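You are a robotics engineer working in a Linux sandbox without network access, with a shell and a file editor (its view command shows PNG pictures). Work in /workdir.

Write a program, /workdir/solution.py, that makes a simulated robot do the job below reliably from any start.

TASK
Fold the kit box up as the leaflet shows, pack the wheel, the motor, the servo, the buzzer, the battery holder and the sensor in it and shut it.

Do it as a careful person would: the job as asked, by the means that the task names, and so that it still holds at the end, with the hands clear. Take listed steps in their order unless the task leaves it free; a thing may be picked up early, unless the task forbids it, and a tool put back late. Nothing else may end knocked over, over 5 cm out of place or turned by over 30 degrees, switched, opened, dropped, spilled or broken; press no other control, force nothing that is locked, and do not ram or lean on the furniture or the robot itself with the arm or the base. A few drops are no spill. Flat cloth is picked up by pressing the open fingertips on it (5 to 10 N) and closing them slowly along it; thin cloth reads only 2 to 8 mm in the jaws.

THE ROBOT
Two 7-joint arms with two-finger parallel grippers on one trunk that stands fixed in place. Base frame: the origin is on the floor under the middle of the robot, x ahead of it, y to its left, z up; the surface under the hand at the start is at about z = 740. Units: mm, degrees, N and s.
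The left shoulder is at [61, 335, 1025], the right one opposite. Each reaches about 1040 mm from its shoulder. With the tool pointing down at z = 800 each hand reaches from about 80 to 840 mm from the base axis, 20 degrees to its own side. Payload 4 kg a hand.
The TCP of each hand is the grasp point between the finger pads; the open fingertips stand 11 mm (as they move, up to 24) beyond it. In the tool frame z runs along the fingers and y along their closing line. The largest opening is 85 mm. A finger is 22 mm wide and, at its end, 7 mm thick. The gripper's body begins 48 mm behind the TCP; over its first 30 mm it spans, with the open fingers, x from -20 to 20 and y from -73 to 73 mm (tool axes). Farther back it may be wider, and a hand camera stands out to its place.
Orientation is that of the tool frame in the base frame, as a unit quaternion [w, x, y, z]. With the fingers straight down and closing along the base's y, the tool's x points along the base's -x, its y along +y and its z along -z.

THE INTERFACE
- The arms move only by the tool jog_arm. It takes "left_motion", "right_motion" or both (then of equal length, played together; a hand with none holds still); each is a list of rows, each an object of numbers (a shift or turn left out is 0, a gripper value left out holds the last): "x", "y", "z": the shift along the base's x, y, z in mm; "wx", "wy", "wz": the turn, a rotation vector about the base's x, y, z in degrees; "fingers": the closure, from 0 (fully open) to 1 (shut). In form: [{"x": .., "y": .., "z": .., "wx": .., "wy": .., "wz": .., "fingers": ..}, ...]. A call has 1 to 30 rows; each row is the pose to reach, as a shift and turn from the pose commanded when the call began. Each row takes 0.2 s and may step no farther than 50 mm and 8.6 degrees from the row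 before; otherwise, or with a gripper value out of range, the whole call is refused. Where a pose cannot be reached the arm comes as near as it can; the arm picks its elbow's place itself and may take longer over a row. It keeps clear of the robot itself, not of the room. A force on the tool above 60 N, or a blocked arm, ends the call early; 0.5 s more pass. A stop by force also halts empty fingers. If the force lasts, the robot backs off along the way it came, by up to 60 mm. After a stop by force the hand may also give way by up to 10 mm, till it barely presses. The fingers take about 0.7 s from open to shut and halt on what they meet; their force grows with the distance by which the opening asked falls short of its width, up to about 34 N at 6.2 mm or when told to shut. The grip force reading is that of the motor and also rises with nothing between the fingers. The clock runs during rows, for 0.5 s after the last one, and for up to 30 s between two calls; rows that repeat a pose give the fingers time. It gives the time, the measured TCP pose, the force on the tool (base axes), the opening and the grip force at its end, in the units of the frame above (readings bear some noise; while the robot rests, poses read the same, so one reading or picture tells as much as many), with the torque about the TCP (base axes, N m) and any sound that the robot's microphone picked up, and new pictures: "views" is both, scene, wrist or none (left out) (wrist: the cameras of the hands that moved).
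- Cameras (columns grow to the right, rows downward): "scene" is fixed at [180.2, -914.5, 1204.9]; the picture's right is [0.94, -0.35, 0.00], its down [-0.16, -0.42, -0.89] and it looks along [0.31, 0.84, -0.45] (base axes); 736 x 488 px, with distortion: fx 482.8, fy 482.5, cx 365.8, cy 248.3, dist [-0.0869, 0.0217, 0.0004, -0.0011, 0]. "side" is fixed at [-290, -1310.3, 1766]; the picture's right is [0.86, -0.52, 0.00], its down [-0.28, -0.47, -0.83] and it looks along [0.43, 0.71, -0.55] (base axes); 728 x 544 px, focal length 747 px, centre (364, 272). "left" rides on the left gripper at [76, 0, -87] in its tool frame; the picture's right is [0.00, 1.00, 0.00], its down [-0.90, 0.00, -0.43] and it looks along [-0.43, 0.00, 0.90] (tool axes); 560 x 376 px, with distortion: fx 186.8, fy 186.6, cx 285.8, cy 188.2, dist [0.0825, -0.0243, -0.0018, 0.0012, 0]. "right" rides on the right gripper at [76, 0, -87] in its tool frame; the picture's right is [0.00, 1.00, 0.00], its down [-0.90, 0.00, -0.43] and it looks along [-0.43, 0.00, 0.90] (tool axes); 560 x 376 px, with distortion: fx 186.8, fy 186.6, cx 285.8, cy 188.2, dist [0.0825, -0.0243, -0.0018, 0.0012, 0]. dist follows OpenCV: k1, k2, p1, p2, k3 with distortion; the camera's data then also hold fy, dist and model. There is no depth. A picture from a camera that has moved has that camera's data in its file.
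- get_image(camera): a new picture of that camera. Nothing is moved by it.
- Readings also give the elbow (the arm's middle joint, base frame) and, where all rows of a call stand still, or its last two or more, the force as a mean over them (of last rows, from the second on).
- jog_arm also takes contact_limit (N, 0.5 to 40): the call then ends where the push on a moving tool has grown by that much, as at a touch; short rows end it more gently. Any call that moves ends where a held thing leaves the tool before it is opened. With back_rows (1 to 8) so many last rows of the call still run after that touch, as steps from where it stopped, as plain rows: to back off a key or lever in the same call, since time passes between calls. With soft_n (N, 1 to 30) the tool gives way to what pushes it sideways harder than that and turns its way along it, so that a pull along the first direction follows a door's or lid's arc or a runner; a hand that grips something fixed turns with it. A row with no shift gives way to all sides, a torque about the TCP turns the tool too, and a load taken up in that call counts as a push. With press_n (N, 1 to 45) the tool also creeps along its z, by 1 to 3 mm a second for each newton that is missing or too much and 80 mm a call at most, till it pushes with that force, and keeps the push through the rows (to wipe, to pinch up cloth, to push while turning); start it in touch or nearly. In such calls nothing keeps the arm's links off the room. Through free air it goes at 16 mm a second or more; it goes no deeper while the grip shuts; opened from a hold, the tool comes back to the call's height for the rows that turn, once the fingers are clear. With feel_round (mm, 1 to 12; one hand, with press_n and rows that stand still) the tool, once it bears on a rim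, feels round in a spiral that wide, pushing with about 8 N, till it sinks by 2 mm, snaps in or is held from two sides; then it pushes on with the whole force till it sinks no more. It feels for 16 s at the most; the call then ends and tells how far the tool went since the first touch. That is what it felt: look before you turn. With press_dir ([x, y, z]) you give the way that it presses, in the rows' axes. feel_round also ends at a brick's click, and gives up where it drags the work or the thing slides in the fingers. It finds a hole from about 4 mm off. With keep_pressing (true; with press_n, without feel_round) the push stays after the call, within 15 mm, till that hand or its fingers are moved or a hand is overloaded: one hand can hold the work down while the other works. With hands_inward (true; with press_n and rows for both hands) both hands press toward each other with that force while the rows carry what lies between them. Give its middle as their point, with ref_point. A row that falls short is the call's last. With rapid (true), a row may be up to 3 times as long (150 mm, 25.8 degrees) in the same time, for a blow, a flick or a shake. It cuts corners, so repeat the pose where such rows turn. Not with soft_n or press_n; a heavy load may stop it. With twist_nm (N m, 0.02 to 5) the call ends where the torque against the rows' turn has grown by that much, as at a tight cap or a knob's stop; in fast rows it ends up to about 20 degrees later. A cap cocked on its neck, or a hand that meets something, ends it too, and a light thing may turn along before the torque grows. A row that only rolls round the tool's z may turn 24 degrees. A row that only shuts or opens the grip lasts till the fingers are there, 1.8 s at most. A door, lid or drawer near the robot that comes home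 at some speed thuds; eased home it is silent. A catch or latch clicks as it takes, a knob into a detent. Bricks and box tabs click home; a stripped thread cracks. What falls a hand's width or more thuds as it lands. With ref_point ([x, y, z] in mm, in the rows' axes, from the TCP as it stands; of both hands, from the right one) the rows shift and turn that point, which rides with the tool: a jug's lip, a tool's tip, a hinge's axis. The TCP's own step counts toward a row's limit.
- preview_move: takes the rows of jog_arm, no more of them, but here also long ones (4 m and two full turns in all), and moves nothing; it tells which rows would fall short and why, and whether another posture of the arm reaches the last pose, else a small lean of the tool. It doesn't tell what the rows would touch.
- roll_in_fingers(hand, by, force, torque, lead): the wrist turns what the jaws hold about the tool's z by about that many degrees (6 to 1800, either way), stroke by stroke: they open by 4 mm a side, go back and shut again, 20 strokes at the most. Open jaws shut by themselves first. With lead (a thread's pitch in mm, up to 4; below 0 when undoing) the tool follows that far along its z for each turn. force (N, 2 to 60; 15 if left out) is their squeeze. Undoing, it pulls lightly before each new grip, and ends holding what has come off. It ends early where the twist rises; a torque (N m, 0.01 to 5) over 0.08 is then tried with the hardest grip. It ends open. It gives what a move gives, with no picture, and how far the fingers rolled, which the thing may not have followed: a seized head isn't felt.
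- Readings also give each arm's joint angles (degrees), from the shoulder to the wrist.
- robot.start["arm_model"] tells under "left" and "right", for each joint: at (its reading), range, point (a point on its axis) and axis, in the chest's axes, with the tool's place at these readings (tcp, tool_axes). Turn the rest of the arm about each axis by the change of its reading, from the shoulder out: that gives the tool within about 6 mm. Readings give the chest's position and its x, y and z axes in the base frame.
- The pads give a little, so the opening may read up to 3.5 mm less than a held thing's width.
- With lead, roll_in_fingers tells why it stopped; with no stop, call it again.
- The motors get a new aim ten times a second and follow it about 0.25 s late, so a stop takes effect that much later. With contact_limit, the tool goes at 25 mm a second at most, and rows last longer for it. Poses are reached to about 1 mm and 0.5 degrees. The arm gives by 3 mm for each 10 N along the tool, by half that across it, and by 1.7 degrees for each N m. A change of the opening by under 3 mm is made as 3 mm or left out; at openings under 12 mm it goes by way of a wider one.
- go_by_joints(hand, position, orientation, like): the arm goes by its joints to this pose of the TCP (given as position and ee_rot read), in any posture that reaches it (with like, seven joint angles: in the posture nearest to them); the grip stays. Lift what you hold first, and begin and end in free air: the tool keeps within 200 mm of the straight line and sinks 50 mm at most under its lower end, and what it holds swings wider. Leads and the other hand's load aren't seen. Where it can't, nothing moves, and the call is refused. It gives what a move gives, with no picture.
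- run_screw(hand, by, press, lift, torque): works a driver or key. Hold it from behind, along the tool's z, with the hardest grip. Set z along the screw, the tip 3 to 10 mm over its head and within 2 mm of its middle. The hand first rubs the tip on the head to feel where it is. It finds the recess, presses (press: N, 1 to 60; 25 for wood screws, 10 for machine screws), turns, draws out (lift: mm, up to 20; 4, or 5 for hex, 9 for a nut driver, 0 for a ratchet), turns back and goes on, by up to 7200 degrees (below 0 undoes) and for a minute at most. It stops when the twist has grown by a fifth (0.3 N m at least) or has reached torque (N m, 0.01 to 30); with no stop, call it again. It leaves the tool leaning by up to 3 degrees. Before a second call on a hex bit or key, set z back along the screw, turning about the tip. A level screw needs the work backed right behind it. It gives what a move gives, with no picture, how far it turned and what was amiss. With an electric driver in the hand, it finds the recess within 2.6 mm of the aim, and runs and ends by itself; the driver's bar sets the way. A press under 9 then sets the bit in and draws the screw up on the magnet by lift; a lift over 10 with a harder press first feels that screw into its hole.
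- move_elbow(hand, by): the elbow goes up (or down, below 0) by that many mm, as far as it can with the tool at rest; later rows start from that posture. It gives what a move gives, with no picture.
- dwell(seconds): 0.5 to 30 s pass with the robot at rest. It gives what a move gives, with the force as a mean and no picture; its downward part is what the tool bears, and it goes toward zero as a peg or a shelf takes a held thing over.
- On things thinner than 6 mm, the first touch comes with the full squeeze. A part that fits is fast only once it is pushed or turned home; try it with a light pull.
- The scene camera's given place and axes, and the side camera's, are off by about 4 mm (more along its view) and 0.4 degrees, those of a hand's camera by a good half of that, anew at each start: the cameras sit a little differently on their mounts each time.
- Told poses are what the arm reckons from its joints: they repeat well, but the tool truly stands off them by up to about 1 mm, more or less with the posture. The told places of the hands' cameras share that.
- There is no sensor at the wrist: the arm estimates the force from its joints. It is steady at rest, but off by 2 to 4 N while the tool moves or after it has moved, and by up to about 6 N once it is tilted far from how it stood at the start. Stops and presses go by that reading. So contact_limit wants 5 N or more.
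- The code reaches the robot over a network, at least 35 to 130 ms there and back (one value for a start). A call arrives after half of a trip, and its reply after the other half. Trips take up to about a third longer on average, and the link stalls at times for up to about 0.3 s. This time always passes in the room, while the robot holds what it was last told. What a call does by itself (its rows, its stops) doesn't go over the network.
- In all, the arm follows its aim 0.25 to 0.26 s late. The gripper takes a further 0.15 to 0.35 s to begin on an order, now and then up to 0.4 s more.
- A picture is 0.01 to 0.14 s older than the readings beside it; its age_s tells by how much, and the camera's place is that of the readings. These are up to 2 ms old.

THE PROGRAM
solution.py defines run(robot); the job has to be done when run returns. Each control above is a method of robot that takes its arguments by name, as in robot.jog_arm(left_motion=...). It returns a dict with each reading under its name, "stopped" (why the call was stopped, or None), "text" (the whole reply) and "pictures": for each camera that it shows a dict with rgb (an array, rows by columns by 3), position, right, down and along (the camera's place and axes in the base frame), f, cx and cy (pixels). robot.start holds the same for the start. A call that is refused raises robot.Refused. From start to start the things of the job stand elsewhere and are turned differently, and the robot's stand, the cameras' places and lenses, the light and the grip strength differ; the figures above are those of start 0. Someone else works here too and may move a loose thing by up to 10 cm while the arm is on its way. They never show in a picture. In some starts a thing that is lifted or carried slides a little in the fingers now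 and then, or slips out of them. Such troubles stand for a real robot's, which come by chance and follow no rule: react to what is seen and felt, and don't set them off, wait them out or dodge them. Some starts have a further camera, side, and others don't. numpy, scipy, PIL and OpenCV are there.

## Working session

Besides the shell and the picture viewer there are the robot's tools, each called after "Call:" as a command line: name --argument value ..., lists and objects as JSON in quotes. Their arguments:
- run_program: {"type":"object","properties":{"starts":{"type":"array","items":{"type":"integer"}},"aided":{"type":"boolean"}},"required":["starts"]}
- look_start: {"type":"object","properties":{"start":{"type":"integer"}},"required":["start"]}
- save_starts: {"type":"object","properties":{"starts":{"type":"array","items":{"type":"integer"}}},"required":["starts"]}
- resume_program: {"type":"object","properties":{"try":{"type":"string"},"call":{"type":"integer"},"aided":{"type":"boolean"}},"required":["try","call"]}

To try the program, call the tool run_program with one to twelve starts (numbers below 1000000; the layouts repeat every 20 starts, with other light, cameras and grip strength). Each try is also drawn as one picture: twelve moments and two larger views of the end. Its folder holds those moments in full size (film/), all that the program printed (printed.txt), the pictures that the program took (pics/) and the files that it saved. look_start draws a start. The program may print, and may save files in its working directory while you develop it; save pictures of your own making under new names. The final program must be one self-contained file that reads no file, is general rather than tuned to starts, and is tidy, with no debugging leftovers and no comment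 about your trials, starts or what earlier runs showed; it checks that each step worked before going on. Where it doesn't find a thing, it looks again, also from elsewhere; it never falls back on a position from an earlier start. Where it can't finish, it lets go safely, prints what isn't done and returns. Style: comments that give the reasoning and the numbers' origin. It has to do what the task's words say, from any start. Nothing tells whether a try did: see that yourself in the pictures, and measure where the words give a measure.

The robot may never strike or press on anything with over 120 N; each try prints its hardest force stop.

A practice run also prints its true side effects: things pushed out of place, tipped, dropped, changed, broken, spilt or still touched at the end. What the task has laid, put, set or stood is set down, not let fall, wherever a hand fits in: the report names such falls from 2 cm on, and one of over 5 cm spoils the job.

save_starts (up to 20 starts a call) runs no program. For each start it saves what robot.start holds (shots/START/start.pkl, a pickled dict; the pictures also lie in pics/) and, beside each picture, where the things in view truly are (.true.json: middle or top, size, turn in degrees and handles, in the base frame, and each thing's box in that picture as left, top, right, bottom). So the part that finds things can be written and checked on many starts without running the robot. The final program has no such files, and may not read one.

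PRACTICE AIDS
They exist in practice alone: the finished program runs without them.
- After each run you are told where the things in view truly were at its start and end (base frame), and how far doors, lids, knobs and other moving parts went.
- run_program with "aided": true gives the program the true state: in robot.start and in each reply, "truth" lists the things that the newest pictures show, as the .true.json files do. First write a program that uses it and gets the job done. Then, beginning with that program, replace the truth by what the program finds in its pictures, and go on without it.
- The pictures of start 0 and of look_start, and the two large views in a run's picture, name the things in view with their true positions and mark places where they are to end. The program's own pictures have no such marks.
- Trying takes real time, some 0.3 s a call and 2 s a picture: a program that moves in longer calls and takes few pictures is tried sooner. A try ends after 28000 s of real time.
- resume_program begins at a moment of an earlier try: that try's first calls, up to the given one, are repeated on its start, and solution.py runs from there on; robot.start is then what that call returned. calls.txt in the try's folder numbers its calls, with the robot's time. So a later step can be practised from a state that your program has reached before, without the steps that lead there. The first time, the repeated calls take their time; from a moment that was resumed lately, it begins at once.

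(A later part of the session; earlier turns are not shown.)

```bash
cd /workdir && ls && wc -l src/* && cat mkd && cat src/g_run.py && cat dev/dbg.py && cat sm lg
```

```text
__pycache__
dev
lg
mk
mkd
pics
runs
shots
sm
solution.py
src
src_057
start0
v
   65 src/a_base.py
  129 src/b_box.py
  240 src/c_see.py
  152 src/d_parts.py
  244 src/e_arm.py
  561 src/f_fold.py
  212 src/f_pack.py
   73 src/g_run.py
 1676 total
#!/bin/bash
# mkd [until] [verbose steps] [run_dir step]
cd /workdir; cat src/[a-z]_*.py dev/dbg.py > solution.py
echo "UNTIL='$1'; VERBOSE='$2'.split(',')" >> solution.py
if [ -n "$3" ]; then python3 - "$3" "$4" >> solution.py <<'P'
import pickle,sys
n,b=pickle.load(open(f'runs/{sys.argv[1]}/states.pkl','rb'))[sys.argv[2]]
print(f"RESUME=({sys.argv[2]!r},{n},{b!r})"); print('resume at call',n,file=sys.stderr)
P
fi
python3 -m py_compile solution.py
# ---------------------------------------------------------------------------- the job

TRIES = 3


class Job(Packer):
    def steps(self):
        """Yields each step's name, what does it, and what tells whether it has worked."""
        def seen_from(side, goal, slack=25):
            return lambda: self.folded([self.overview(side)], goal, slack)

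        def seen_in_profile(goal):
            return lambda: self.folded([self.view_from("left", 0, 150, 170, 0)], goal)
        sides = {1: "far", -1: "near"}
        yield "finding the box", self.find, lambda: self.room is not None
        yield ("finding the box with the left camera", self.aim_left_camera,
               lambda: self.look([self.arms.view("left")]) > 0.5)
        yield "making room", self.make_room, lambda: self.lies_at("right", *self.room)
        for s, name in sides.items():
            yield (f"the {name} side", partial(self.fold_side, s),
                   seen_from("right", {("side", s): 86}))
        for e, end, side in ((-1, "back", "right"), (1, "front", "left")):
            for s, name in sides.items():
                yield (f"the {name} {end} ear", partial(self.turn_ear_in, s, e),
                       seen_from(side, {("ear", s, e): 86}))
        yield "the front wall", self.raise_front, seen_in_profile({"front": 48})
        yield "creasing its top", self.crease_roll, seen_in_profile({"front": 30, "top": 53})
        yield "rolling and locking it", self.roll_front, self.front_locked
        yield "the back wall and lid", self.raise_back, self.lid_stands
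        yield "moving the box", self.shift_box, lambda: self.lies_at("left", *self.wing_room())
        for s, name in sides.items():
            yield (f"the lid's {name} wing", partial(self.fold_wing, s),
                   seen_from("right", {("wing", s): 91}, 14))
        yield ("the lid's flap", self.turn_flap,
               lambda: self.folded([self.view_from("right", 0, -240, 280, 0)], {"flap": 60}))
        for part in PARTS:
            yield f"packing the {part.name}", partial(self.pack, part), partial(self.lies_packed, part)
        yield "keeping all six parts in", self.pack_strays, lambda: all(map(self.lies_packed, PARTS))
        yield "shutting the lid", self.shut_lid, self.is_shut

    def free_hands(self):
        """The working hand goes first, so that the box is still held as it draws back."""
        for side in sorted(HANDS, key=lambda side: side in self.arms.holding):
            with suppress(Mishap):
                self.arms.free(side)
            with suppress(Mishap):
                self.arms.lift(side, max(TABLE + 150 - self.arms.aim[side].position[2], 0))

    def do(self, action, check):
        for _ in range(TRIES):
            try:
                action()
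            except Mishap as mishap:
                print("Freeing the hands:", mishap)
                self.free_hands()
            with suppress(Mishap):
                if check():
                    return
        raise GiveUp(f"it hasn't worked in {TRIES} tries")


def run(robot):
    job = Job(robot)
    steps = list(job.steps())
    for index, (name, action, check) in enumerate(steps):
        try:
            job.do(action, check)
        except GiveUp as reason:
            job.free_hands()
            print(f"Stopped at {name}: {reason}.")
            print("Not done:", "; ".join(name for name, *_ in steps[index:]))
            return
    print("The box is folded, packed and shut.")


import pickle, base64, time, traceback
LOG=None
def log(*a):
    global LOG
    if LOG is None: LOG=open('log.txt','w',buffering=1)
    print(*a,file=LOG)
SH={'left side':('side',1),'right side':('side',-1),'left front ear':('ear',1,1),'right front ear':('ear',-1,1),'left back ear':('ear',1,-1),'right back ear':('ear',-1,-1),'front wall':'front','wall top':'top','inner wall':'inner','back wall':'back','lid':'lid','left lid wing':('wing',1),'right lid wing':('wing',-1),'lid flap':'flap'}
def short(k): return k if isinstance(k,str) else k[0]+''.join('+' if x>0 else '-' for x in k[1:])
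class Spy:
    def __init__(s,robot,n=0): s.r=robot; s.start=robot.start; s.Refused=robot.Refused; s.n=n; s.T={}; s.things={}; s.peak=0; s.elbow=0; s.t=0; s.verbose=0
    def __getattr__(s,name):
        def call(**k):
            try: r=getattr(s.r,name)(**k)
            except s.r.Refused as e: s.n+=1; log('  REFUSED',s.n,name,str(e)[:200]); raise
            s.n+=1; s.t=r.get('t',s.t)
            t=r.get('truth') or []
            if isinstance(t,dict): t=t.get('things',t)
            for x in t:
                s.things[x['name']]=x
                if x['name']=='kit box': s.T.update(x=x['centre'][0],y=x['centre'][1],yaw=wrap(x['yaw']-180))
                elif x['name'][8:] in SH: s.T[SH[x['name'][8:]]]=x['now']
            known=('taken','stops so far','left_','right_','chest','truth','text','pictures','stopped','left joints allow','right joints allow')
            for key,v in r.items():
                if key!='t' and not key.startswith(known): log('  NOTE',s.n,key[:50],':',str(v)[:130])
            if r.get('stopped'): log('  STOP',s.n,r['stopped'][:110])
            if name!='get_image':
                F={h:np.linalg.norm(r[h+'_ft_force']) for h in HANDS if h not in s.job.arms.holding}
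                s.peak=max([s.peak,*F.values()]); s.elbow=max(s.elbow,r['left_elbow'][1])
                if s.verbose:
                    old=s.__dict__.get('vT',{}); s.verbose=0
                    for c in CAMS:
                        try: p=s.get_image(camera=c)['pictures'][c]; cv2.imwrite(f'v{s.n}_{c}.png',np.asarray(p['rgb'])[...,::-1])
                        except s.r.Refused: pass
                    s.verbose=1; s.vT={**old,**s.T}
                    log('   ',s.n,name[:3],f"e{r['left_elbow'][1]:.0f}",*[f"{h[0]}{np.round(r[h+'_ft_force']).astype(int).tolist()}g{r[h+'_finger_gap']:.0f}".replace(', ',',') for h in HANDS],*[f"{short(h)}={v:.0f}" for h,v in s.vT.items() if abs(v-old.get(h,999))>1])
            return r
        return call
def state(j): return {k:v for k,v in vars(j).items() if k not in('arms','box','seen','felt')}|dict(clicks=j.arms.clicks,box=j.box and j.box.values,aim={h:vars(p) for h,p in j.arms.aim.items()},holding=dict(j.arms.holding),kin={h:vars(k) for h,k in j.arms.kinematics.items()})
def restore(robot,blob):
    d=pickle.loads(base64.b64decode(blob)); j=Job.__new__(Job); a=j.arms=Arms.__new__(Arms)
    a.robot,a.reading,a.clicks=robot,robot.start,d.pop('clicks',2); a.aim={h:Pose(**p) for h,p in d.pop('aim').items()}; a.holding=d.pop('holding'); a.kinematics={}
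    for h,k in d.pop('kin').items(): a.kinematics[h]=Kinematics.__new__(Kinematics); vars(a.kinematics[h]).update(k)
    j.box=Box(0,0,0).changed(d.pop('box')); j.seen={}; j.felt={}; vars(j).update(d); return j
_look=Job.look
def look(j,views,*hinges,**kw):
    r=j.arms.robot; before=dict(j.box.values); out=_look(j,views,*hinges,**kw); T=dict(r.T)
    if kw: return out
    r.T.clear()
    with open('looks.pkl','ab') as f: pickle.dump(dict(n=r.n,step=r.step,before=before,after=j.box.values,T=T,hinges=hinges,kw=kw,mounts=j.mounts,views=[(v.camera,{k:(cv2.imencode('.png',np.asarray(x))[1] if k=='rgb' else x) for k,x in v.picture.items()}) for v in views]),f)
    b=j.box; d=vec(*[b[k]-before[k] for k in('x','y','yaw')]).round(1)
    log(f"  look {r.n} {b['x']:.0f},{b['y']:.0f},{b['yaw']:.1f} d{d.tolist()}",f"err{vec(*[b[k]-T[k] for k in('x','y','yaw')]).round(1).tolist()}" if 'x' in T else '',f"q{out:.2f}",*[f"{short(h)}={b[h]:.0f}"+(f"/{T[h]:.0f}" if h in T else '') for h in hinges],*[f"({short(h)} {T[h]:.0f})" for h in HINGES if h in T and h not in hinges and abs(T[h]-b[h])>3])
    return out
Job.look=look
_spot=spot_part
def spot_part(part,view,mount,middle,reach,box):
    r=SPY; s=_spot(part,view,mount,middle,reach,box); t=r.things.get(part.name)
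    with open('parts.pkl','ab') as f: pickle.dump(dict(n=r.n,name=part.name,middle=middle,reach=reach,box=box.values,things=dict(r.things),mount=mount,pic={k:(cv2.imencode('.png',np.asarray(x))[1] if k=='rgb' else x) for k,x in view.picture.items()}),f)
    e=''
    if t and s.merit>0: e=f"err{((s.place-t['centre'][:2])@turn(EZ,t['yaw'])[:2,:2]).round(1).tolist()},{wrap(s.yaw-t['yaw'],72 if part.name=='wheel' else 180):.0f} z{t['foot_top_z'][0]-TABLE:.0f} tilt{t['tilt']}"
    if s.merit>0 and s.ground==FLOOR: e+=f" in box {box.local(s.place).round().tolist()}"
    log(f"  see {r.n} {part.name[:3]} r{reach}",f"{s.merit:.2f} {s.place.round().tolist()} g{s.ground[0]:.0f}" if s.merit>0 else f"NONE {s.merit:.2f} {t and (t['centre'],t['tilt'])}",e)
    return s
_holds=Arms.holds_part
def holds(a,side):
    g=a.gap(side)
    if abs(g-a.__dict__.get('_g',0))>.5: log(f"  gap {a.robot.n} {g}")
    a._g=g; return _holds(a,side)
Arms.holds_part=holds
_feel=Arms.feel_down
def feel_down(a,side,pose,limit):
    h=_feel(a,side,pose,limit)
    if not(-1.5<h<(1.5 if limit==8 else 5)): log(f"  short {a.robot.n} {h:.1f} limit {limit}")
    return h
Arms.feel_down=feel_down
def print(*a): log('  PRINT',*a)
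NAMES='find aim room far near ear+- ear-- ear++ ear-+ frontup crease roll back shift wing+ wing- flap pack-bat pack-whe pack-ser pack-mot pack-buz pack-sen all shut'.split()
def steps(j):
    def checked(check):
        def f():
            ok=check()
            if not ok: log('  CHECK FAILED',j.arms.robot.n)
            return ok
        return f
    S=list(j.steps()); assert len(S)==len(NAMES)
    return [(n,partial(j.do,a,checked(c))) for n,(_,a,c) in zip(NAMES,S)]
CAMS=('scene','side'); FROM=None; RESUME=None; UNTIL=None; VERBOSE=()
def run(robot):
    global SPY; SPY=spy=Spy(robot,RESUME[1] if RESUME else 0); j=restore(spy,RESUME[2]) if RESUME else Job(spy); spy.job=j; S={}; t0=time.time()
    todo=steps(j)
    if RESUME: todo=todo[[n for n,_ in todo].index(FROM or RESUME[0]):]
    try:
        for name,f in todo:
            S[name]=(spy.n,base64.b64encode(pickle.dumps(state(j))).decode()); pickle.dump(S,open('states.pkl','wb'))
            if name==UNTIL: break
            spy.step=name; spy.peak=0; spy.elbow=0; spy.verbose=name in VERBOSE; n0=spy.n; log(f'# {name} call {n0} t={spy.t:.0f} real {time.time()-t0:.0f}'); out=f()
            if spy.elbow>340: log('  elbow',spy.elbow)
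            if spy.peak>25: log('  peak',round(spy.peak))
        log('# finished',spy.n,spy.t,round(time.time()-t0))
    except GiveUp as e: log('FAIL',e); j.free_hands()
    except Exception: log('FAIL',traceback.format_exc()[-600:])
#!/usr/bin/env python3
# brief of the logs: only what is unusual
import sys,glob,re
n=sys.argv[1] if len(sys.argv)>1 else sorted(glob.glob('/workdir/runs/*'))[-1].split('/')[-1][:3]
for d in sorted(glob.glob(f'/workdir/runs/{n}*')):
    print('===',d.split('/')[-1]); step=''; last=None; oor=0
    for l in open(d+'/log.txt'):
        l=l.rstrip(); show=True
        if l.startswith('#'):
            step=l.split()[1]; show='finished' in l
        elif l.startswith('  look'):
            m=re.search(r'd\[(.*?)\]',l); dd=list(map(float,m.group(1).split(','))); m=re.search(r'err\[(.*?)\]',l); e=list(map(float,m.group(1).split(','))) if m else [0]*3
            q=float(re.search(r'q([\d.]+)',l).group(1)); pairs=[(int(a),int(b)) for a,b in re.findall(r'=(-?\d+)/(-?\d+)',l)]; un=re.findall(r'\((\S+) (-?\d+)\)',l)
            usual=dict(top=(88,96),inner=(83,92),flap=(-12,64),lid=(20,34),back=(10,48),front=(20,55)); odd=[k for k,v in un if not(k.startswith('ear') and (-32<=int(v)<=0 or 82<=int(v)<=91) or k in usual and usual[k][0]<=int(v)<=usual[k][1] or k.startswith('wing') and 85<=int(v)<=95)]
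            show=max(abs(e[0]),abs(e[1]))>3.5 or abs(e[2])>1.3 or q<.6 or any(abs(a-b)>9 for a,b in pairs) or odd or (max(map(abs,dd[:2]))>6 and step not in('room','far')) or step=='press'
            l=re.sub(r' \((\S+) (-?\d+)\)',lambda m:m.group(0) if m.group(1) in odd else '',l)
        elif l.startswith('  see'):
            m=re.search(r'r\d+ ([\d.]+) .*err\[(.*?)\]',l); show=not m or float(m.group(1))<.6 or max(abs(float(x)) for x in m.group(2).split(','))>5; l=re.sub(r"NONE \{.*'centre': (\[.*?\]).*'tilt': (\d+).*",r'NONE \1 tilt \2',l)
        elif l.startswith('  gap'): show=abs(float(l.split()[2])-dict(bat=34,mot=22,buz=30,sen=22,whe=50,ser=42).get(step[5:],0))>1.5
        elif 'STOP' in l: show=not('held thing' in l and not step.startswith('pack') or 'as much as was asked' in l and re.search(r'row 1[6-9]',l))
        elif 'out of reach' in l:
            oor+=1; show=last!=step; last=step; l=re.sub(r'out of reach.*?\(row \d+:','OOR',l).replace(' (1 is at the shoulder)','')
        elif 'click, click' in l or 'clicks 2' in l or re.search(r'pinched 9\.[0-5]',l) or re.match(r'0\.[7-9]\d+ ',l): show=False
        if show: print(f'[{step}]',l.strip()[:170])
#!/bin/bash
cd /workdir; date; n=${2:-$(ls runs|tail -1|cut -d_ -f1)}; for d in runs/${n}*; do echo "=== $d"; cut -c1-${1:-200} $d/log.txt; done
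```

```bash
cd /workdir && cat src/a_base.py src/b_box.py src/e_arm.py
```

```text
"""Folds the kit box as its leaflet shows, packs the six parts and shuts the lid.

Units are mm, degrees, N and s.  Most poses are given in the box frame: its origin is on the
table under the middle of the box's floor, Y points to the front wall (the one that rolls over),
X to the far side and Z up.
"""
import re
from contextlib import suppress
from functools import partial

import cv2
import numpy as np
from scipy import ndimage
from scipy.spatial.transform import Rotation

HANDS = ("left", "right")
TABLE = 740.0  # the table's height, from the task
EX, EY, EZ = np.eye(3)


class GiveUp(Exception):
    """The job can't go on safely."""


# ---------------------------------------------------------------------------- geometry

def vec(*values):
    return np.array(values, float)


def unit(v):
    return v / np.linalg.norm(v, axis=-1, keepdims=True)


def sin(angle):
    return np.sin(np.radians(angle))


def cos(angle):
    return np.cos(np.radians(angle))


def wrap(angle, period=360):
    return (angle + period / 2) % period - period / 2


def turn(axis, angle):
    """The matrix of a turn about a unit axis."""
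    k = np.array([[0, -axis[2], axis[1]], [axis[2], 0, -axis[0]], [-axis[1], axis[0], 0]])
    return np.eye(3) + sin(angle) * k + (1 - cos(angle)) * k @ k


def turned(points, yaw):
    """Points of the plane, turned about its origin."""
    return points @ turn(EZ, yaw)[:2, :2].T


def from_rotvec(rotvec):
    return Rotation.from_rotvec(rotvec, degrees=True).as_matrix()


def to_rotvec(matrix):
    return Rotation.from_matrix(matrix).as_rotvec(degrees=True)


# ---------------------------------------------------------------------------- the box

HALF = 1.5  # half the card's thickness; the hinges lie at this height
WALL = 53.5  # a wall's height between its hinges
LID = 172.0  # the lid's depth between its hinges


def both_halves(half):
    return half + [(-x, y) for x, y in reversed(half)]


def cutting_pattern():
    """Each panel's parent, a point on its hinge, its way out from there and its flat outline.

    The sizes are measured on rectified pictures of the flat blank.
    """
    panels = {
        "floor": (None, None, None, both_halves([(96.5, -91.5), (96.5, 91.5)])),
        "front": ("floor", (0, 91.5), EY, both_halves([(96.5, 91.5), (96.5, 145)])),
        "top": ("front", (0, 145), EY, both_halves([(94, 145), (94, 151.5)])),
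        "inner": ("top", (0, 151.5), EY, both_halves([(94, 151.5), (91, 203)])),
        "back": ("floor", (0, -91.5), -EY, both_halves([(96.5, -145), (96.5, -91.5)])),
        "lid": ("back", (0, -145), -EY, both_halves([(92, -317), (92, -145)])),
        "flap": ("lid", (0, -317), -EY, both_halves([(75.5, -361.5), (86.5, -317)])),
    }
    for s in (-1, 1):
        def mirrored(points, e=1):
            return [(s * x, e * y) for x, y in points]
        panels["side", s] = ("floor", (s * 96.5, 0), s * EX, mirrored(
            [(96.5, -88), (149.3, -88), (149.3, 88), (96.5, 88)]))
        for e in (-1, 1):
            panels["ear", s, e] = (("side", s), (0, e * 88), e * EY, mirrored(
                [(99.5, 88), (147.5, 88), (147.5, 129.5), (137.5, 148), (99.5, 148)], e))
        panels["wing", s] = ("lid", (s * 92, 0), s * EX, mirrored(
            [(92, -150), (105, -155), (117, -166), (127, -181), (136.5, -200), (136.5, -294.5),
             (92, -309.5)]))
    return panels


PANELS = cutting_pattern()
HINGES = [name for name in PANELS if name != "floor"]


class Box:
    """The box's place (x, y, z, yaw) and the angle of each hinge, 0 being flat."""

    def __init__(self, x, y, yaw):
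        self.values = {"x": x, "y": y, "z": TABLE, "yaw": yaw, **dict.fromkeys(HINGES, 0.0)}

    def __getitem__(self, key):
        return self.values[key]

    def changed(self, changes):
        box = Box(0, 0, 0)
        box.values = {**self.values, **changes}
        return box

    @property
    def origin(self):
        return vec(self["x"], self["y"], self["z"])

    @property
    def axes(self):
        return turn(EZ, self["yaw"])

    def local(self, place):
        """The box-frame X and Y of a place on the table."""
        return turned(place - self.origin[:2], -self["yaw"])

    def placed(self, x, y):
        """The place on the table that has this X and Y in the box frame."""
        return self.origin[:2] + turned(vec(x, y), self["yaw"])

    def frames(self):
        """For each panel, the turn and shift that take its flat mid-plane to the base frame."""
        frames = {"floor": (self.axes, self.origin + HALF * EZ)}
        for name in HINGES:
            parent, hinge, out, _ = PANELS[name]
            r, t = frames[parent]
            fold, hinge = turn(vec(out[1], -out[0], 0), self[name]), vec(*hinge, 0)
            frames[name] = (r @ fold, t + r @ (hinge - fold @ hinge))
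        return frames


def panel_sides(name):
    """Yields the ends and the outward normal of each side of a panel's outline."""
    corners = np.array([(*p, 0) for p in PANELS[name][3]], float)
    for a, b in zip(corners, np.roll(corners, -1, 0)):
        out = unit(np.cross(b - a, EZ))
        yield a, b, out * np.sign(out @ (a - corners.mean(0)))


def panel_faces(name):
    """The panel as a convex slab: the normals and offsets of its faces."""
    faces = [(out, out @ a) for a, _, out in panel_sides(name)] + [(EZ, HALF), (-EZ, HALF)]
    return np.array([n for n, _ in faces]), np.array([d for _, d in faces])


def edge_samples():
    """Points 7 mm apart on every panel's outline, with what is known of each."""
    rows = []
    for index, name in enumerate(PANELS):
        for a, b, out in panel_sides(name):
            length = np.linalg.norm(b - a)
            own_hinge = name != "floor" and out @ PANELS[name][2] < -0.99 and abs(
                out @ (a - vec(*PANELS[name][1], 0))) < 0.1
            count = int(length // 7) if length > 12 else 0
            for k in range(count):
                rows.append((index, a + (b - a) * (k + 0.5) / count, unit(b - a), out, own_hinge))
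    return [np.array(column) for column in zip(*rows)]


FACES = {name: panel_faces(name) for name in PANELS}
EDGE_PANEL, EDGE_POINT, EDGE_ALONG, EDGE_OUT, EDGE_IS_HINGE = edge_samples()


def first_hit(frames, eye, points):
    """How far from the eye the ray towards each point first meets the box (inf if never)."""
    rays, nearest = unit(points - eye), np.full(len(points), np.inf)
    for name, (r, t) in frames.items():
        normals, offsets = FACES[name]
        slope = rays @ r @ normals.T + 1e-12
        reach = (offsets - normals @ ((eye - t) @ r)) / slope
        enter = np.where(slope < 0, reach, 0).max(1)
        leave = np.where(slope > 0, reach, np.inf).min(1)
        nearest = np.minimum(nearest, np.where(enter < leave, enter, np.inf))
    return nearest


# ---------------------------------------------------------------------------- the hands

OPEN = 85.0  # the widest opening
PAD = 11.0  # half a finger's width


class Mishap(Exception):
    """A move was refused, or ended by a force; with the hands freed, the step may be tried again."""


class Pose:
    """The TCP's place, the tool's axes and the opening of the fingers."""

    def __init__(self, position, axes, gap):
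        self.position, self.axes, self.gap = position, axes, gap

    def shifted(self, shift):
        return Pose(self.position + shift, self.axes, self.gap)

    def raised(self, height):
        return self.shifted(height * EZ)

    def backed(self, way):
        return self.shifted(-way * self.axes[:, 2])

    def opened(self, gap):
        return Pose(self.position, self.axes, gap)

    def on(self, box):
        """This pose of the box frame, in the base frame."""
        return Pose(box.origin + box.axes @ self.position, box.axes @ self.axes, self.gap)


def tip_depth(gap):
    """How far the fingertips stand beyond the TCP: they swing on 57 mm links as they close."""
    return 24.2 - 57.15 * (cos(5.8) - np.sqrt(1 - (gap / 2 / 57.15 - sin(5.8)) ** 2))


def tips(point, axes, gap=0.0, x=0.0, y=0.0):
    """The pose that puts the spot (x, y) of the plane of the fingertips at a point."""
    return Pose(point - axes @ vec(x, y, tip_depth(gap)), axes, gap)


def down(azimuth, tilt=0.0):
    """Tool axes pointing down, the camera towards `azimuth`, then tilted to point towards +Y."""
    return turn(EX, tilt) @ turn(EZ, azimuth) @ np.diag([1.0, -1, -1])


def axes_from(y, z):
    return np.column_stack([np.cross(y, z), y, z])


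class Kinematics:
    """An arm's joints, from the model that the robot gives at the start."""

    def __init__(self, start, side):
        model = start["arm_model"][side]
        chest, origin = np.array(start["chest axes"]).T, vec(*start["chest position"])
        self.zero, self.limits = vec(*model["at"]), np.array(model["range"], float)
        self.points = np.array(model["point"]) @ chest.T + origin
        self.axes = unit(np.array(model["axis"]) @ chest.T)
        self.tcp = chest @ model["tcp"] + origin
        self.tool = Rotation.from_matrix(chest @ np.array(model["tool_axes"]).T).as_matrix()

    def forward(self, joints):
        """The TCP's place and axes, and a point on each joint's axis with that axis."""
        r, t, points, axes = np.eye(3), np.zeros(3), [], []
        for point, axis, angle in zip(self.points, self.axes, joints - self.zero):
            points.append(r @ point + t)
            axes.append(r @ axis)
            step = turn(axis, angle)
            r, t = r @ step, t + r @ (point - step @ point)
        return r @ self.tcp + t, r @ self.tool, np.array(points), np.array(axes)

    def posture(self, pose):
        """Joints for a pose with the elbow up, and how many degrees they keep from their ends."""
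        joints = vec(30, 40, 0, 90, 0, 50, 0)
        for count in range(80):
            position, tool, points, axes = self.forward(joints)
            # 300 mm, about a link's length, counts as much as a radian.
            miss = np.r_[(pose.position - position) / 300, np.radians(to_rotvec(pose.axes @ tool.T))]
            slope = np.vstack([np.cross(axes, position - points).T / 300, axes.T])
            inverse = slope.T @ np.linalg.inv(slope @ slope.T + 1e-4 * np.eye(6))
            elbow_up = -0.3 * np.radians(joints[2]) * np.eye(7)[2] * (count < 60)
            step = inverse @ miss + (np.eye(7) - inverse @ slope) @ elbow_up
            joints = wrap(joints + np.degrees(step) * min(1, 0.3 / (abs(step).max() + 1e-9)))
            if abs(step).max() < 1e-4:
                break
        room = min((joints - self.limits[:, 0]).min(), (self.limits[:, 1] - joints).min())
        return joints, room if np.linalg.norm(miss) < 0.01 else -180.0


class Arms:
    """Moves both hands through poses of the base frame, and keeps their newest readings."""

    def __init__(self, robot):
        self.robot, self.reading, self.clicks = robot, robot.start, 0
        self.kinematics = {side: Kinematics(robot.start, side) for side in HANDS}
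        self.aim = {side: self.pose(side) for side in HANDS}
        self.holding = {}  # the force of each hand that holds the box down

    def pose(self, side):
        w, x, y, z = self.reading[side + "_ee_rot"]
        return Pose(vec(*self.reading[side + "_position"]),
                    Rotation.from_quat([x, y, z, w]).as_matrix(), self.gap(side))

    def gap(self, side):
        return float(self.reading[side + "_finger_gap"])

    def force(self, side):
        return vec(*self.reading[side + "_ft_force"])

    def call(self, control, **arguments):
        try:
            self.reading = control(**arguments)
        except self.robot.Refused as refusal:
            raise Mishap(str(refusal)) from refusal
        self.clicks += str(self.reading.get("heard")).count("click")

    def take_stock(self, side):
        """Rows count from the robot's own aim, which stops and presses shift: start afresh."""
        self.aim[side] = self.pose(side).opened(self.aim[side].gap)

    def move(self, paths, step=45.0, twist=8.0, **options):
        """Plays a list of poses for each hand in `paths`; returns why it stopped, or None."""
        rows = {side: [] for side in paths}
        for goals in zip(*paths.values()):
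            starts = [(rows[side] or [self.aim[side]])[-1] for side in paths]
            legs = [(b.position - a.position, to_rotvec(b.axes @ a.axes.T))
                    for a, b in zip(starts, goals)]
            count = 1 + int(max(max(np.linalg.norm(shift) / step, np.linalg.norm(spin) / twist)
                                for shift, spin in legs))
            for side, a, b, (shift, spin) in zip(paths, starts, goals, legs):
                rows[side] += [Pose(a.position + shift * k, from_rotvec(spin * k) @ a.axes, b.gap)
                               for k in np.arange(1, count + 1) / count]
        while any(rows.values()):
            stopped = self.jog({side: rows[side][:30] for side in rows}, options)
            if stopped and "contact_limit" in options:
                return stopped
            if stopped and "held thing left" in stopped:
                # A panel that slides off the fingers reads as a lost load: go on from that row.
                done = int(re.search(r"row (\d+)", stopped).group(1)) - 1
                return self.move({side: rows[side][done:] for side in rows}, step, twist, **options)
            if stopped:
                raise Mishap(stopped)
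            rows = {side: rows[side][30:] for side in rows}
        return None

    def jog(self, batch, options):
        motions = {}
        for side, poses in batch.items():
            aim = self.aim[side]
            motions[side + "_motion"] = [dict(zip(
                ("x", "y", "z", "wx", "wy", "wz", "fingers"),
                map(float, (*(p.position - aim.position), *to_rotvec(p.axes @ aim.axes.T),
                            np.clip(1 - p.gap / OPEN, 0, 1))))) for p in poses]
        self.call(self.robot.jog_arm, **motions, **options)
        for side, poses in batch.items():
            self.aim[side] = poses[-1]
            short = any(key.startswith(side + " hand out of reach") for key in self.reading)
            if self.reading["stopped"] or short:
                self.take_stock(side)
        return self.reading["stopped"]

    def travel(self, side, pose):
        """Goes through free air by the joints, so that each step begins in a known posture."""
        joints, _ = self.kinematics[side].posture(pose)
        x, y, z, w = map(float, Rotation.from_matrix(pose.axes).as_quat())
        self.call(self.robot.go_by_joints, hand=side, position=pose.position.tolist(),
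                  orientation=[w, x, y, z], like=joints.tolist())
        self.take_stock(side)
        if self.reading["stopped"]:
            raise Mishap(self.reading["stopped"])
        self.move({side: [pose]})

    def wait(self, seconds):
        self.call(self.robot.dwell, seconds=seconds)

    def hold(self, side, force, sideways=(0, 0, 0)):
        """Presses straight down with the fingers, from just above, and keeps pressing."""
        press = dict(press_n=force, keep_pressing=True, press_dir=[0, 0, -1])
        self.holding[side] = force
        self.move({side: [self.aim[side]] * 6}, **press)
        self.ease(side, sideways)

    def ease(self, side, sideways):
        """A tilted tool gives sideways as it presses; shifts it till only `sideways` is felt."""
        press = dict(press_n=self.holding[side], keep_pressing=True, press_dir=[0, 0, -1])
        for _ in range(2):
            # The arm gives about 0.55 mm a newton; a little less keeps this from overshooting.
            shift = 0.45 * (self.force(side) - sideways) * vec(1, 1, 0)
            self.move({side: [self.aim[side].shifted(shift)] * 3}, **press)

    def slide(self, goals):
        """Presses lightly on the card, from just above, draws it along to the goals and lifts off.

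        The pads hold better than the table does; under a hard press the card would judder.
        """
        press = dict(press_n=12, press_dir=[0, 0, -1])
        self.move({side: [self.aim[side]] * 8 for side in goals}, keep_pressing=True, **press)
        self.move({side: [goal] * 2 for side, goal in goals.items()}, step=8, twist=1.5, **press)
        self.move({side: [goal.raised(12), goal.raised(30)] for side, goal in goals.items()})
        for side in goals:
            self.take_stock(side)

    def let_go(self, side, height):
        """Lifts a holding hand, undoing the sideways shift as the load falls: else it drags."""
        spring = 0.6 * self.holding.pop(side)
        aim = self.aim[side]
        shift = (self.pose(side).position - aim.position) * vec(1, 1, 0)
        self.move({side: [aim.raised(spring / 2).shifted(shift * 0.25),
                          aim.raised(spring).shifted(shift * 0.75),
                          aim.raised(spring + 8).shifted(shift)]})
        self.take_stock(side)
        if height:
            self.lift(side, height)

    def lift(self, side, height):
        self.move({side: [self.aim[side].raised(height)]})

    def feel_down(self, side, pose, limit):
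        """Lowers the hand to a pose or a touch; returns how far above the pose it ends."""
        self.move({side: [pose]}, step=4, contact_limit=limit)
        return self.pose(side).position[2] - pose.position[2]

    def holds_part(self, side):
        """No part is thinner than 17 mm, and card no thicker than 10."""
        return self.aim[side].gap == 0 and self.gap(side) > 14

    def free(self, side):
        """Sets down what the hand holds, opens it a little and draws it back along the fingers."""
        if side in self.holding:
            self.let_go(side, 0)
        self.take_stock(side)
        if self.holds_part(side):
            self.feel_down(side, self.aim[side].raised(-100), 6)
        loose = self.aim[side].opened(min(self.gap(side) + 12, OPEN))
        self.move({side: [loose]})
        self.move({side: [loose.backed(80)]}, step=15)

    def view(self, camera):
        return View(camera, self.robot.get_image(camera=camera)["pictures"][camera])
```

```bash
cd /workdir && ./mkd && sed -n 1,330p src/f_fold.py
```

```text
# ---------------------------------------------------------------------------- poses on the box

def outward(angle):
    """The way a back panel runs that stands `angle` degrees up from flat."""
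    return vec(0, -cos(angle), sin(angle))


def inward(angle):
    """The normal of that panel's inner face."""
    return vec(0, sin(angle), cos(angle))


def on_lid(back, lid, way, off=0.0):
    """The point `way` up the lid's middle and `off` to its inside, at these hinge angles."""
    return (vec(0, -91.5, HALF) + WALL * outward(back) + way * outward(back + lid)
            + off * inward(back + lid))


def forward(angle):
    """The way a front panel runs that stands `angle` degrees up from flat."""
    return vec(0, cos(angle), sin(angle))


def on_front(front, top, inner, way, off=0.0):
    """The point `way` down the inner wall and `off` to its outside; angles are from flat."""
    return (vec(0, 91.5, HALF) + WALL * forward(front) + 6.5 * forward(top)
            + way * forward(inner) + off * forward(inner - 90))


def jaws(first, second):
    """Both fingertips' inner edges at two points of the YZ plane, the camera to the far side."""
    y = unit(second - first)
    return tips((first + second) / 2, axes_from(y, np.cross(EX, y)), np.linalg.norm(second - first))


class Rake:
    """Poses of the two fingertips, side by side along a panel's free edge."""

    def __init__(self, foot, out, along, camera_out=False, gap=OPEN):
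        self.foot, self.out, self.along, self.gap = foot, out, along, gap
        self.camera = 1 if camera_out else -1

    def at(self, way, z, lean=0.0, other=None):
        """The leading corners `way` out from the foot at height z; the second may be elsewhere."""
        half = (self.gap / 2 + 3.5) * self.along  # to the middle of a 7 mm finger
        first, second = (self.foot + w * self.out + h * EZ + side
                         for (w, h), side in (((way, z), half), (other or (way, z), -half)))
        y = unit(first - second)
        y = y * np.sign(y @ np.cross(-EZ, self.camera * self.out))
        z = -(cos(lean) * EZ + sin(lean) * self.out)
        return tips((first + second) / 2, axes_from(y, unit(z - y * (y @ z))), self.gap,
                    x=-self.camera * PAD)


# ---------------------------------------------------------------------------- folding

# A crease springs back: bent to a peak and held for 4 s, it rests at about 0.65 (peak - 12).
SET_TIME = 4.0


def rest_angle(peak):
    return 0.65 * (peak - 12)


class Folder:
    """The steps of the leaflet, with the looks that guide and check them."""

    def __init__(self, robot):
        self.arms = Arms(robot)
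        self.mounts = dict.fromkeys(HANDS, np.zeros(6))
        self.box = None
        self.first_x = None  # where the blank lay: beyond that, the leaflet may stand
        self.room = None  # where the blank is to be folded

    def move(self, side, *poses, **options):
        return self.arms.move({side: [pose.on(self.box) for pose in poses]}, **options)

    def travel(self, side, pose):
        self.arms.travel(side, pose.on(self.box))

    # ---- looking

    def view_from(self, side, x, y, z, azimuth):
        self.travel(side, tips(vec(x, y, z), down(azimuth), OPEN))
        return self.arms.view(side)

    def go_aside(self, side):
        """Takes a hand to where it overlooks its end of the box and is out of the other's way."""
        if side == "left":
            y, z, azimuth = (80, 170, 90) if self.box["inner"] > 60 else (160, 150, -90)
        else:
            y, z, azimuth = (-210, 300, 90) if self.box["back"] > 5 else (-150, 150, 90)
        self.travel(side, tips(vec(0, y, z), down(azimuth), OPEN))

    def overview(self, side):
        self.go_aside(side)
        return self.arms.view(side)

    def expect(self, changes):
        self.box = self.box.changed(changes)

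    def look(self, views, *hinges, spans=(0, 30, 110)):
        """Finds the box anew with the angles of these hinges, searching ever wider for it.

        Returns the share of its outline that is found: over a half for a true fit, less otherwise.
        """
        springy = ("back", "lid") if self.box["back"] > 5 else ()
        free = {"x": 5, "y": 5, "yaw": 2, **dict.fromkeys(hinges + springy, 10)}
        best, most = self.box, 0.35
        for span in spans:
            guess = search_near(self.box, views, self.mounts, span) if span else self.box
            box, _, found = fit_box(guess, views, self.mounts, free)
            if found > most:
                best, most = box, found + 0.05
            if found > 0.5:
                break
        self.box = best
        return found

    def folded(self, views, goal, slack=25):
        """Whether these hinges have come to their angles, rather than stopped on the way there."""
        before = {hinge: self.box[hinge] for hinge in goal}
        panels = list({panel for hinge in goal for panel in family(hinge)})
        self.expect(goal)
        self.look(views, *goal, spans=(0,))

        def rating(box):
            return likeness(box, views, self.mounts, panels, 2)
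        short = max((self.box.changed({hinge: before[hinge] + k * (goal[hinge] - before[hinge])
                                       for hinge in goal}) for k in np.arange(0, 0.71, 0.05)),
                    key=rating)
        # A panel seen edge on shows little either way; four more edge samples are real evidence.
        if rating(short) > rating(self.box) + 4:
            self.box = short
        return (self.look(views, *goal) > 0.4
                and all(abs(self.box[hinge] - goal[hinge]) < slack for hinge in goal))

    def lies_at(self, side, x, y):
        self.look([self.overview(side)])
        return np.hypot(self.box["x"] - x, self.box["y"] - y) < 35 and abs(self.box["yaw"]) < 15

    # ---- finding the blank and making room for the work

    def find(self):
        """Finds the blank from where the right hand starts, or else from elsewhere."""
        place = {"x": 10, "y": 10, "yaw": 3}
        for lookout in (None, (450, -200), (400, -420), (450, 0)):
            if lookout:
                self.arms.travel("right", tips(vec(*lookout, TABLE + 300), down(90), OPEN))
            views = [self.arms.view("right")]
            self.box = find_blank(views, self.mounts)
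            if fit_box(self.box, views, self.mounts, place)[2] < 0.3:
                continue
            # Views from three sides also tell how the camera sits on its mount.
            views += [self.view_from("right", 0, y, 160, azimuth)
                      for y, azimuth in ((-60, -50), (-130, 20), (-30, 120))]
            box, mounts, found = fit_box(self.box, views, self.mounts, place, calibrate=["right"])
            if found > 0.6:
                self.box, self.mounts, self.first_x = box, mounts, box["x"]
                # The front fingers need 255 mm before the box's middle, the left arm y below -140.
                board = board_edge(box, views, mounts, min(self.first_x + 35, 450))
                self.room = min(self.first_x - 30, 450), min(board - 255, -140)
                return
        raise GiveUp("the flat box isn't to be seen")

    def aim_left_camera(self):
        """Tells how the left camera sits on its mount, from the blank as the right one saw it."""
        self.look([self.view_from("right", 0, -230, 160, 90)])
        views = [self.view_from("left", x, 110, 160, azimuth) for x, azimuth in ((40, -150), (-10, 0))]
        _, self.mounts, _ = fit_box(self.box, views, self.mounts, {"x": 0.5, "y": 0.5, "yaw": 0.1},
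                                    calibrate=["left"])

    def make_room(self):
        """Slides the blank square to the robot, and clear of the parts' board and the leaflet."""
        goal = self.box.changed({"x": self.room[0], "y": self.room[1], "yaw": 0})
        touch = {"left": tips(vec(0, 55, 2 * HALF + 5), down(0, -25)),
                 "right": tips(vec(0, -260, 2 * HALF + 5), down(0, 25))}
        for side in ("right", "left"):
            self.travel(side, touch[side].raised(100))
        self.arms.move({side: [pose.on(self.box)] for side, pose in touch.items()})
        self.arms.slide({side: pose.on(goal) for side, pose in touch.items()})
        self.box = goal
        for side in HANDS:
            self.arms.lift(side, 60)

    def draw_out(self):
        """Slides the box out with the holding hand: its near side is too close to the shoulder."""
        shift = min(self.first_x + 35, 460) - self.box["x"]
        if shift > 15:
            self.arms.let_go("left", 0)
            self.arms.slide({"left": self.arms.aim["left"].shifted(shift * EX)})
            self.expect({"x": self.box["x"] + shift})
            self.arms.lift("left", 70)

    def wing_room(self):
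        """Where the right hand reaches both wings without folding its elbow to the end."""
        return min(self.first_x + 65, 455), -195

    def shift_box(self):
        """Takes the box by its locked front wall and slides it to where the wings are turned."""
        self.release()
        grip = tips(vec(0, 88.3, 25), down(0))
        self.travel("left", grip.opened(50).raised(80))
        self.move("left", grip.opened(50))
        self.move("left", grip)
        self.expect(dict(zip(("x", "y", "yaw"), (*self.wing_room(), 0))))
        self.move("left", grip, step=15, twist=2)
        self.move("left", grip.opened(40))
        self.move("left", grip.opened(40).raised(80))

    # ---- holding the box while the other hand works

    def release(self):
        for side in list(self.arms.holding):
            self.arms.let_go(side, 100)
            self.go_aside(side)

    def pin(self, side, pose, force):
        """Has this hand take over, and press the box down at this pose."""
        self.release()
        self.look([self.overview(side)])
        self.travel(side, pose.raised(90))
        self.move(side, pose.raised(8))
        self.arms.hold(side, force)
        if self.arms.pose(side).position[2] < pose.on(self.box).position[2] - 8:
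            raise Mishap("the holding fingers have slipped off")

    def hold_floor(self, side, y, tilt):
        """Pins the floor with shut fingers, leaning away from where the other hand works."""
        if side not in self.arms.holding:
            self.pin(side, tips(vec(0, y, 2 * HALF), down(0, tilt)), 35)
            self.look([self.overview("left" if side == "right" else "right")])

    def hold_front(self, tilt, force):
        """Pins the locked front wall with the open left fingers, leaning away from the lid."""
        self.pin("left", tips(vec(0, 88.5, 56), down(90, -tilt), OPEN, x=PAD), force)

    def get_under(self, side, rake, edge, squeeze, rise):
        """Gets both fingertips under an edge that lies flat on the table.

        One finger presses against the edge and lifts it by friction, the other slips in beneath,
        and the first then follows.
        """
        low, near, far = -0.5, edge - squeeze, edge - squeeze + 5
        self.move(side, rake.at(edge + 5, 90, other=(edge + 10, 90)),
                  rake.at(edge + 5, 8, other=(edge + 10, 8)))
        self.move(side, rake.at(edge + 4, low, other=(edge + 9, low)),
                  rake.at(near, low, other=(far, low)), step=5)
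        self.move(side, rake.at(near, rise, other=(far, low)),
                  *(rake.at(*first, other=(near, low))
                    for first in ((near, rise), (far, rise), (far, low), (near, low))), step=2.7)

    # ---- steps 2 and 3: sides and ears

    def fold_side(self, s):
        self.hold_floor("left", 55, -35)
        if s < 0:
            self.draw_out()
            self.hold_floor("left", 55, -35)
        self.travel("right", tips(vec(s * 150, -20, 130), down(0), OPEN))
        self.raise_side(s)
        self.crease_side(s)

    def raise_side(self, s):
        width = 52.5
        self.arms.ease("left", -4 * s * self.box.axes[:, 0])
        rake = Rake(vec(s * 96.5, -20, 0), s * EX, EY, camera_out=s > 0)
        self.get_under("right", rake, width, 7, 9)
        poses = []
        for angle, below, beyond in ((15, 7, 7), (25, 8, 6), (35, 8, 5), (50, 11, 3), (70, 12, 2),
                                     (90, 14, 2)):
            poses.append(rake.at(width * cos(angle) + HALF * sin(angle) - beyond,
                                 HALF + width * sin(angle) - HALF * cos(angle) - below))
        self.move("right", *poses, step=6)
        self.move("right", rake.at(width + 3, 22))

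    def crease_side(self, s):
        rake = Rake(vec(s * 96.5, -35, 0), s * EX, EY, camera_out=s > 0, gap=0)
        peak = 155 if s < 0 else 163

        def arc(angle):
            return rake.at(42.5 * cos(angle) + HALF * sin(angle),
                           HALF + 42.5 * sin(angle) - HALF * cos(angle))
        self.move("right", rake.at(55.5, 22), rake.at(37.5, 24),
                  *map(arc, np.linspace(90, peak, 7)), step=12)
        self.arms.wait(SET_TIME + 1)
        self.move("right", *map(arc, np.linspace(peak - 15, 80, 5)), rake.at(42.5, 35),
                  rake.at(52.5, 100), step=25)
        # Pressed on the flat ends of the blank meanwhile, the ears are left bent outward.
        self.expect({("ear", s, -1): -12, ("ear", s, 1): -12})

    def ear_pose(self, s, e, angle, gap):
        """The fingers over an ear's end from above, the ear being turned in by `angle`."""
        way = vec(-s * sin(angle), e * cos(angle), 0)
        azimuth = 90 * e + s * e * angle + (180 if s > 0 else 0)
        return tips(vec(s * 97, e * 88, 22) + 46 * way, down(azimuth), gap)

    def turn_ear_in(self, s, e, peak=148):
        side, now = "left" if e > 0 else "right", self.box["ear", s, e]
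        self.hold_floor(*(("right", -50, 35) if e > 0 else ("left", 55, -35)))
        start = self.ear_pose(s, e, now, 50)
        self.travel(side, start.raised(80))
        self.move(side, start)
        self.move(side, start.opened(0))
        self.move(side, *(self.ear_pose(s, e, a, 0) for a in np.linspace(now, peak, 9)))
        self.arms.wait(SET_TIME)
        self.move(side, *(self.ear_pose(s, e, a, 0) for a in np.linspace(peak, 88, 4)))
        free = self.ear_pose(s, e, 88, 25)
        self.move(side, free)
        self.move(side, free.raised(90))

    # ---- steps 4 to 6: the front wall and its roll

    def raise_front(self):
        self.hold_floor("right", -50, 35)
        rake = Rake(vec(0, 0, 0), EY, EX)
        self.travel("left", rake.at(210, 110))
        self.get_under("left", rake, 203, 5, 12)
        poses = []
        for front, bend in ((6, 8.5), (12, 17), (20, 24), (30, 33), (42, 43)):
            _, y, z = on_front(front, front + bend / 2, front + bend, 51, HALF)
            poses.append(rake.at(y - 3, z - 11, lean=front / 2))
        self.move("left", *poses, rake.at(110, 62, 25), rake.at(97, 42, 25), rake.at(92, 40, 25),
                  step=8)
        self.arms.wait(SET_TIME)
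        self.move("left", rake.at(150, 40, 25), rake.at(190, 70, 25), rake.at(190, 130, 25), step=20)

    def crease_roll(self):
        """Grips the inner wall up to the wall top and bends both over, away from the ears."""
        def grip(front, bend, gap, way=0):
```

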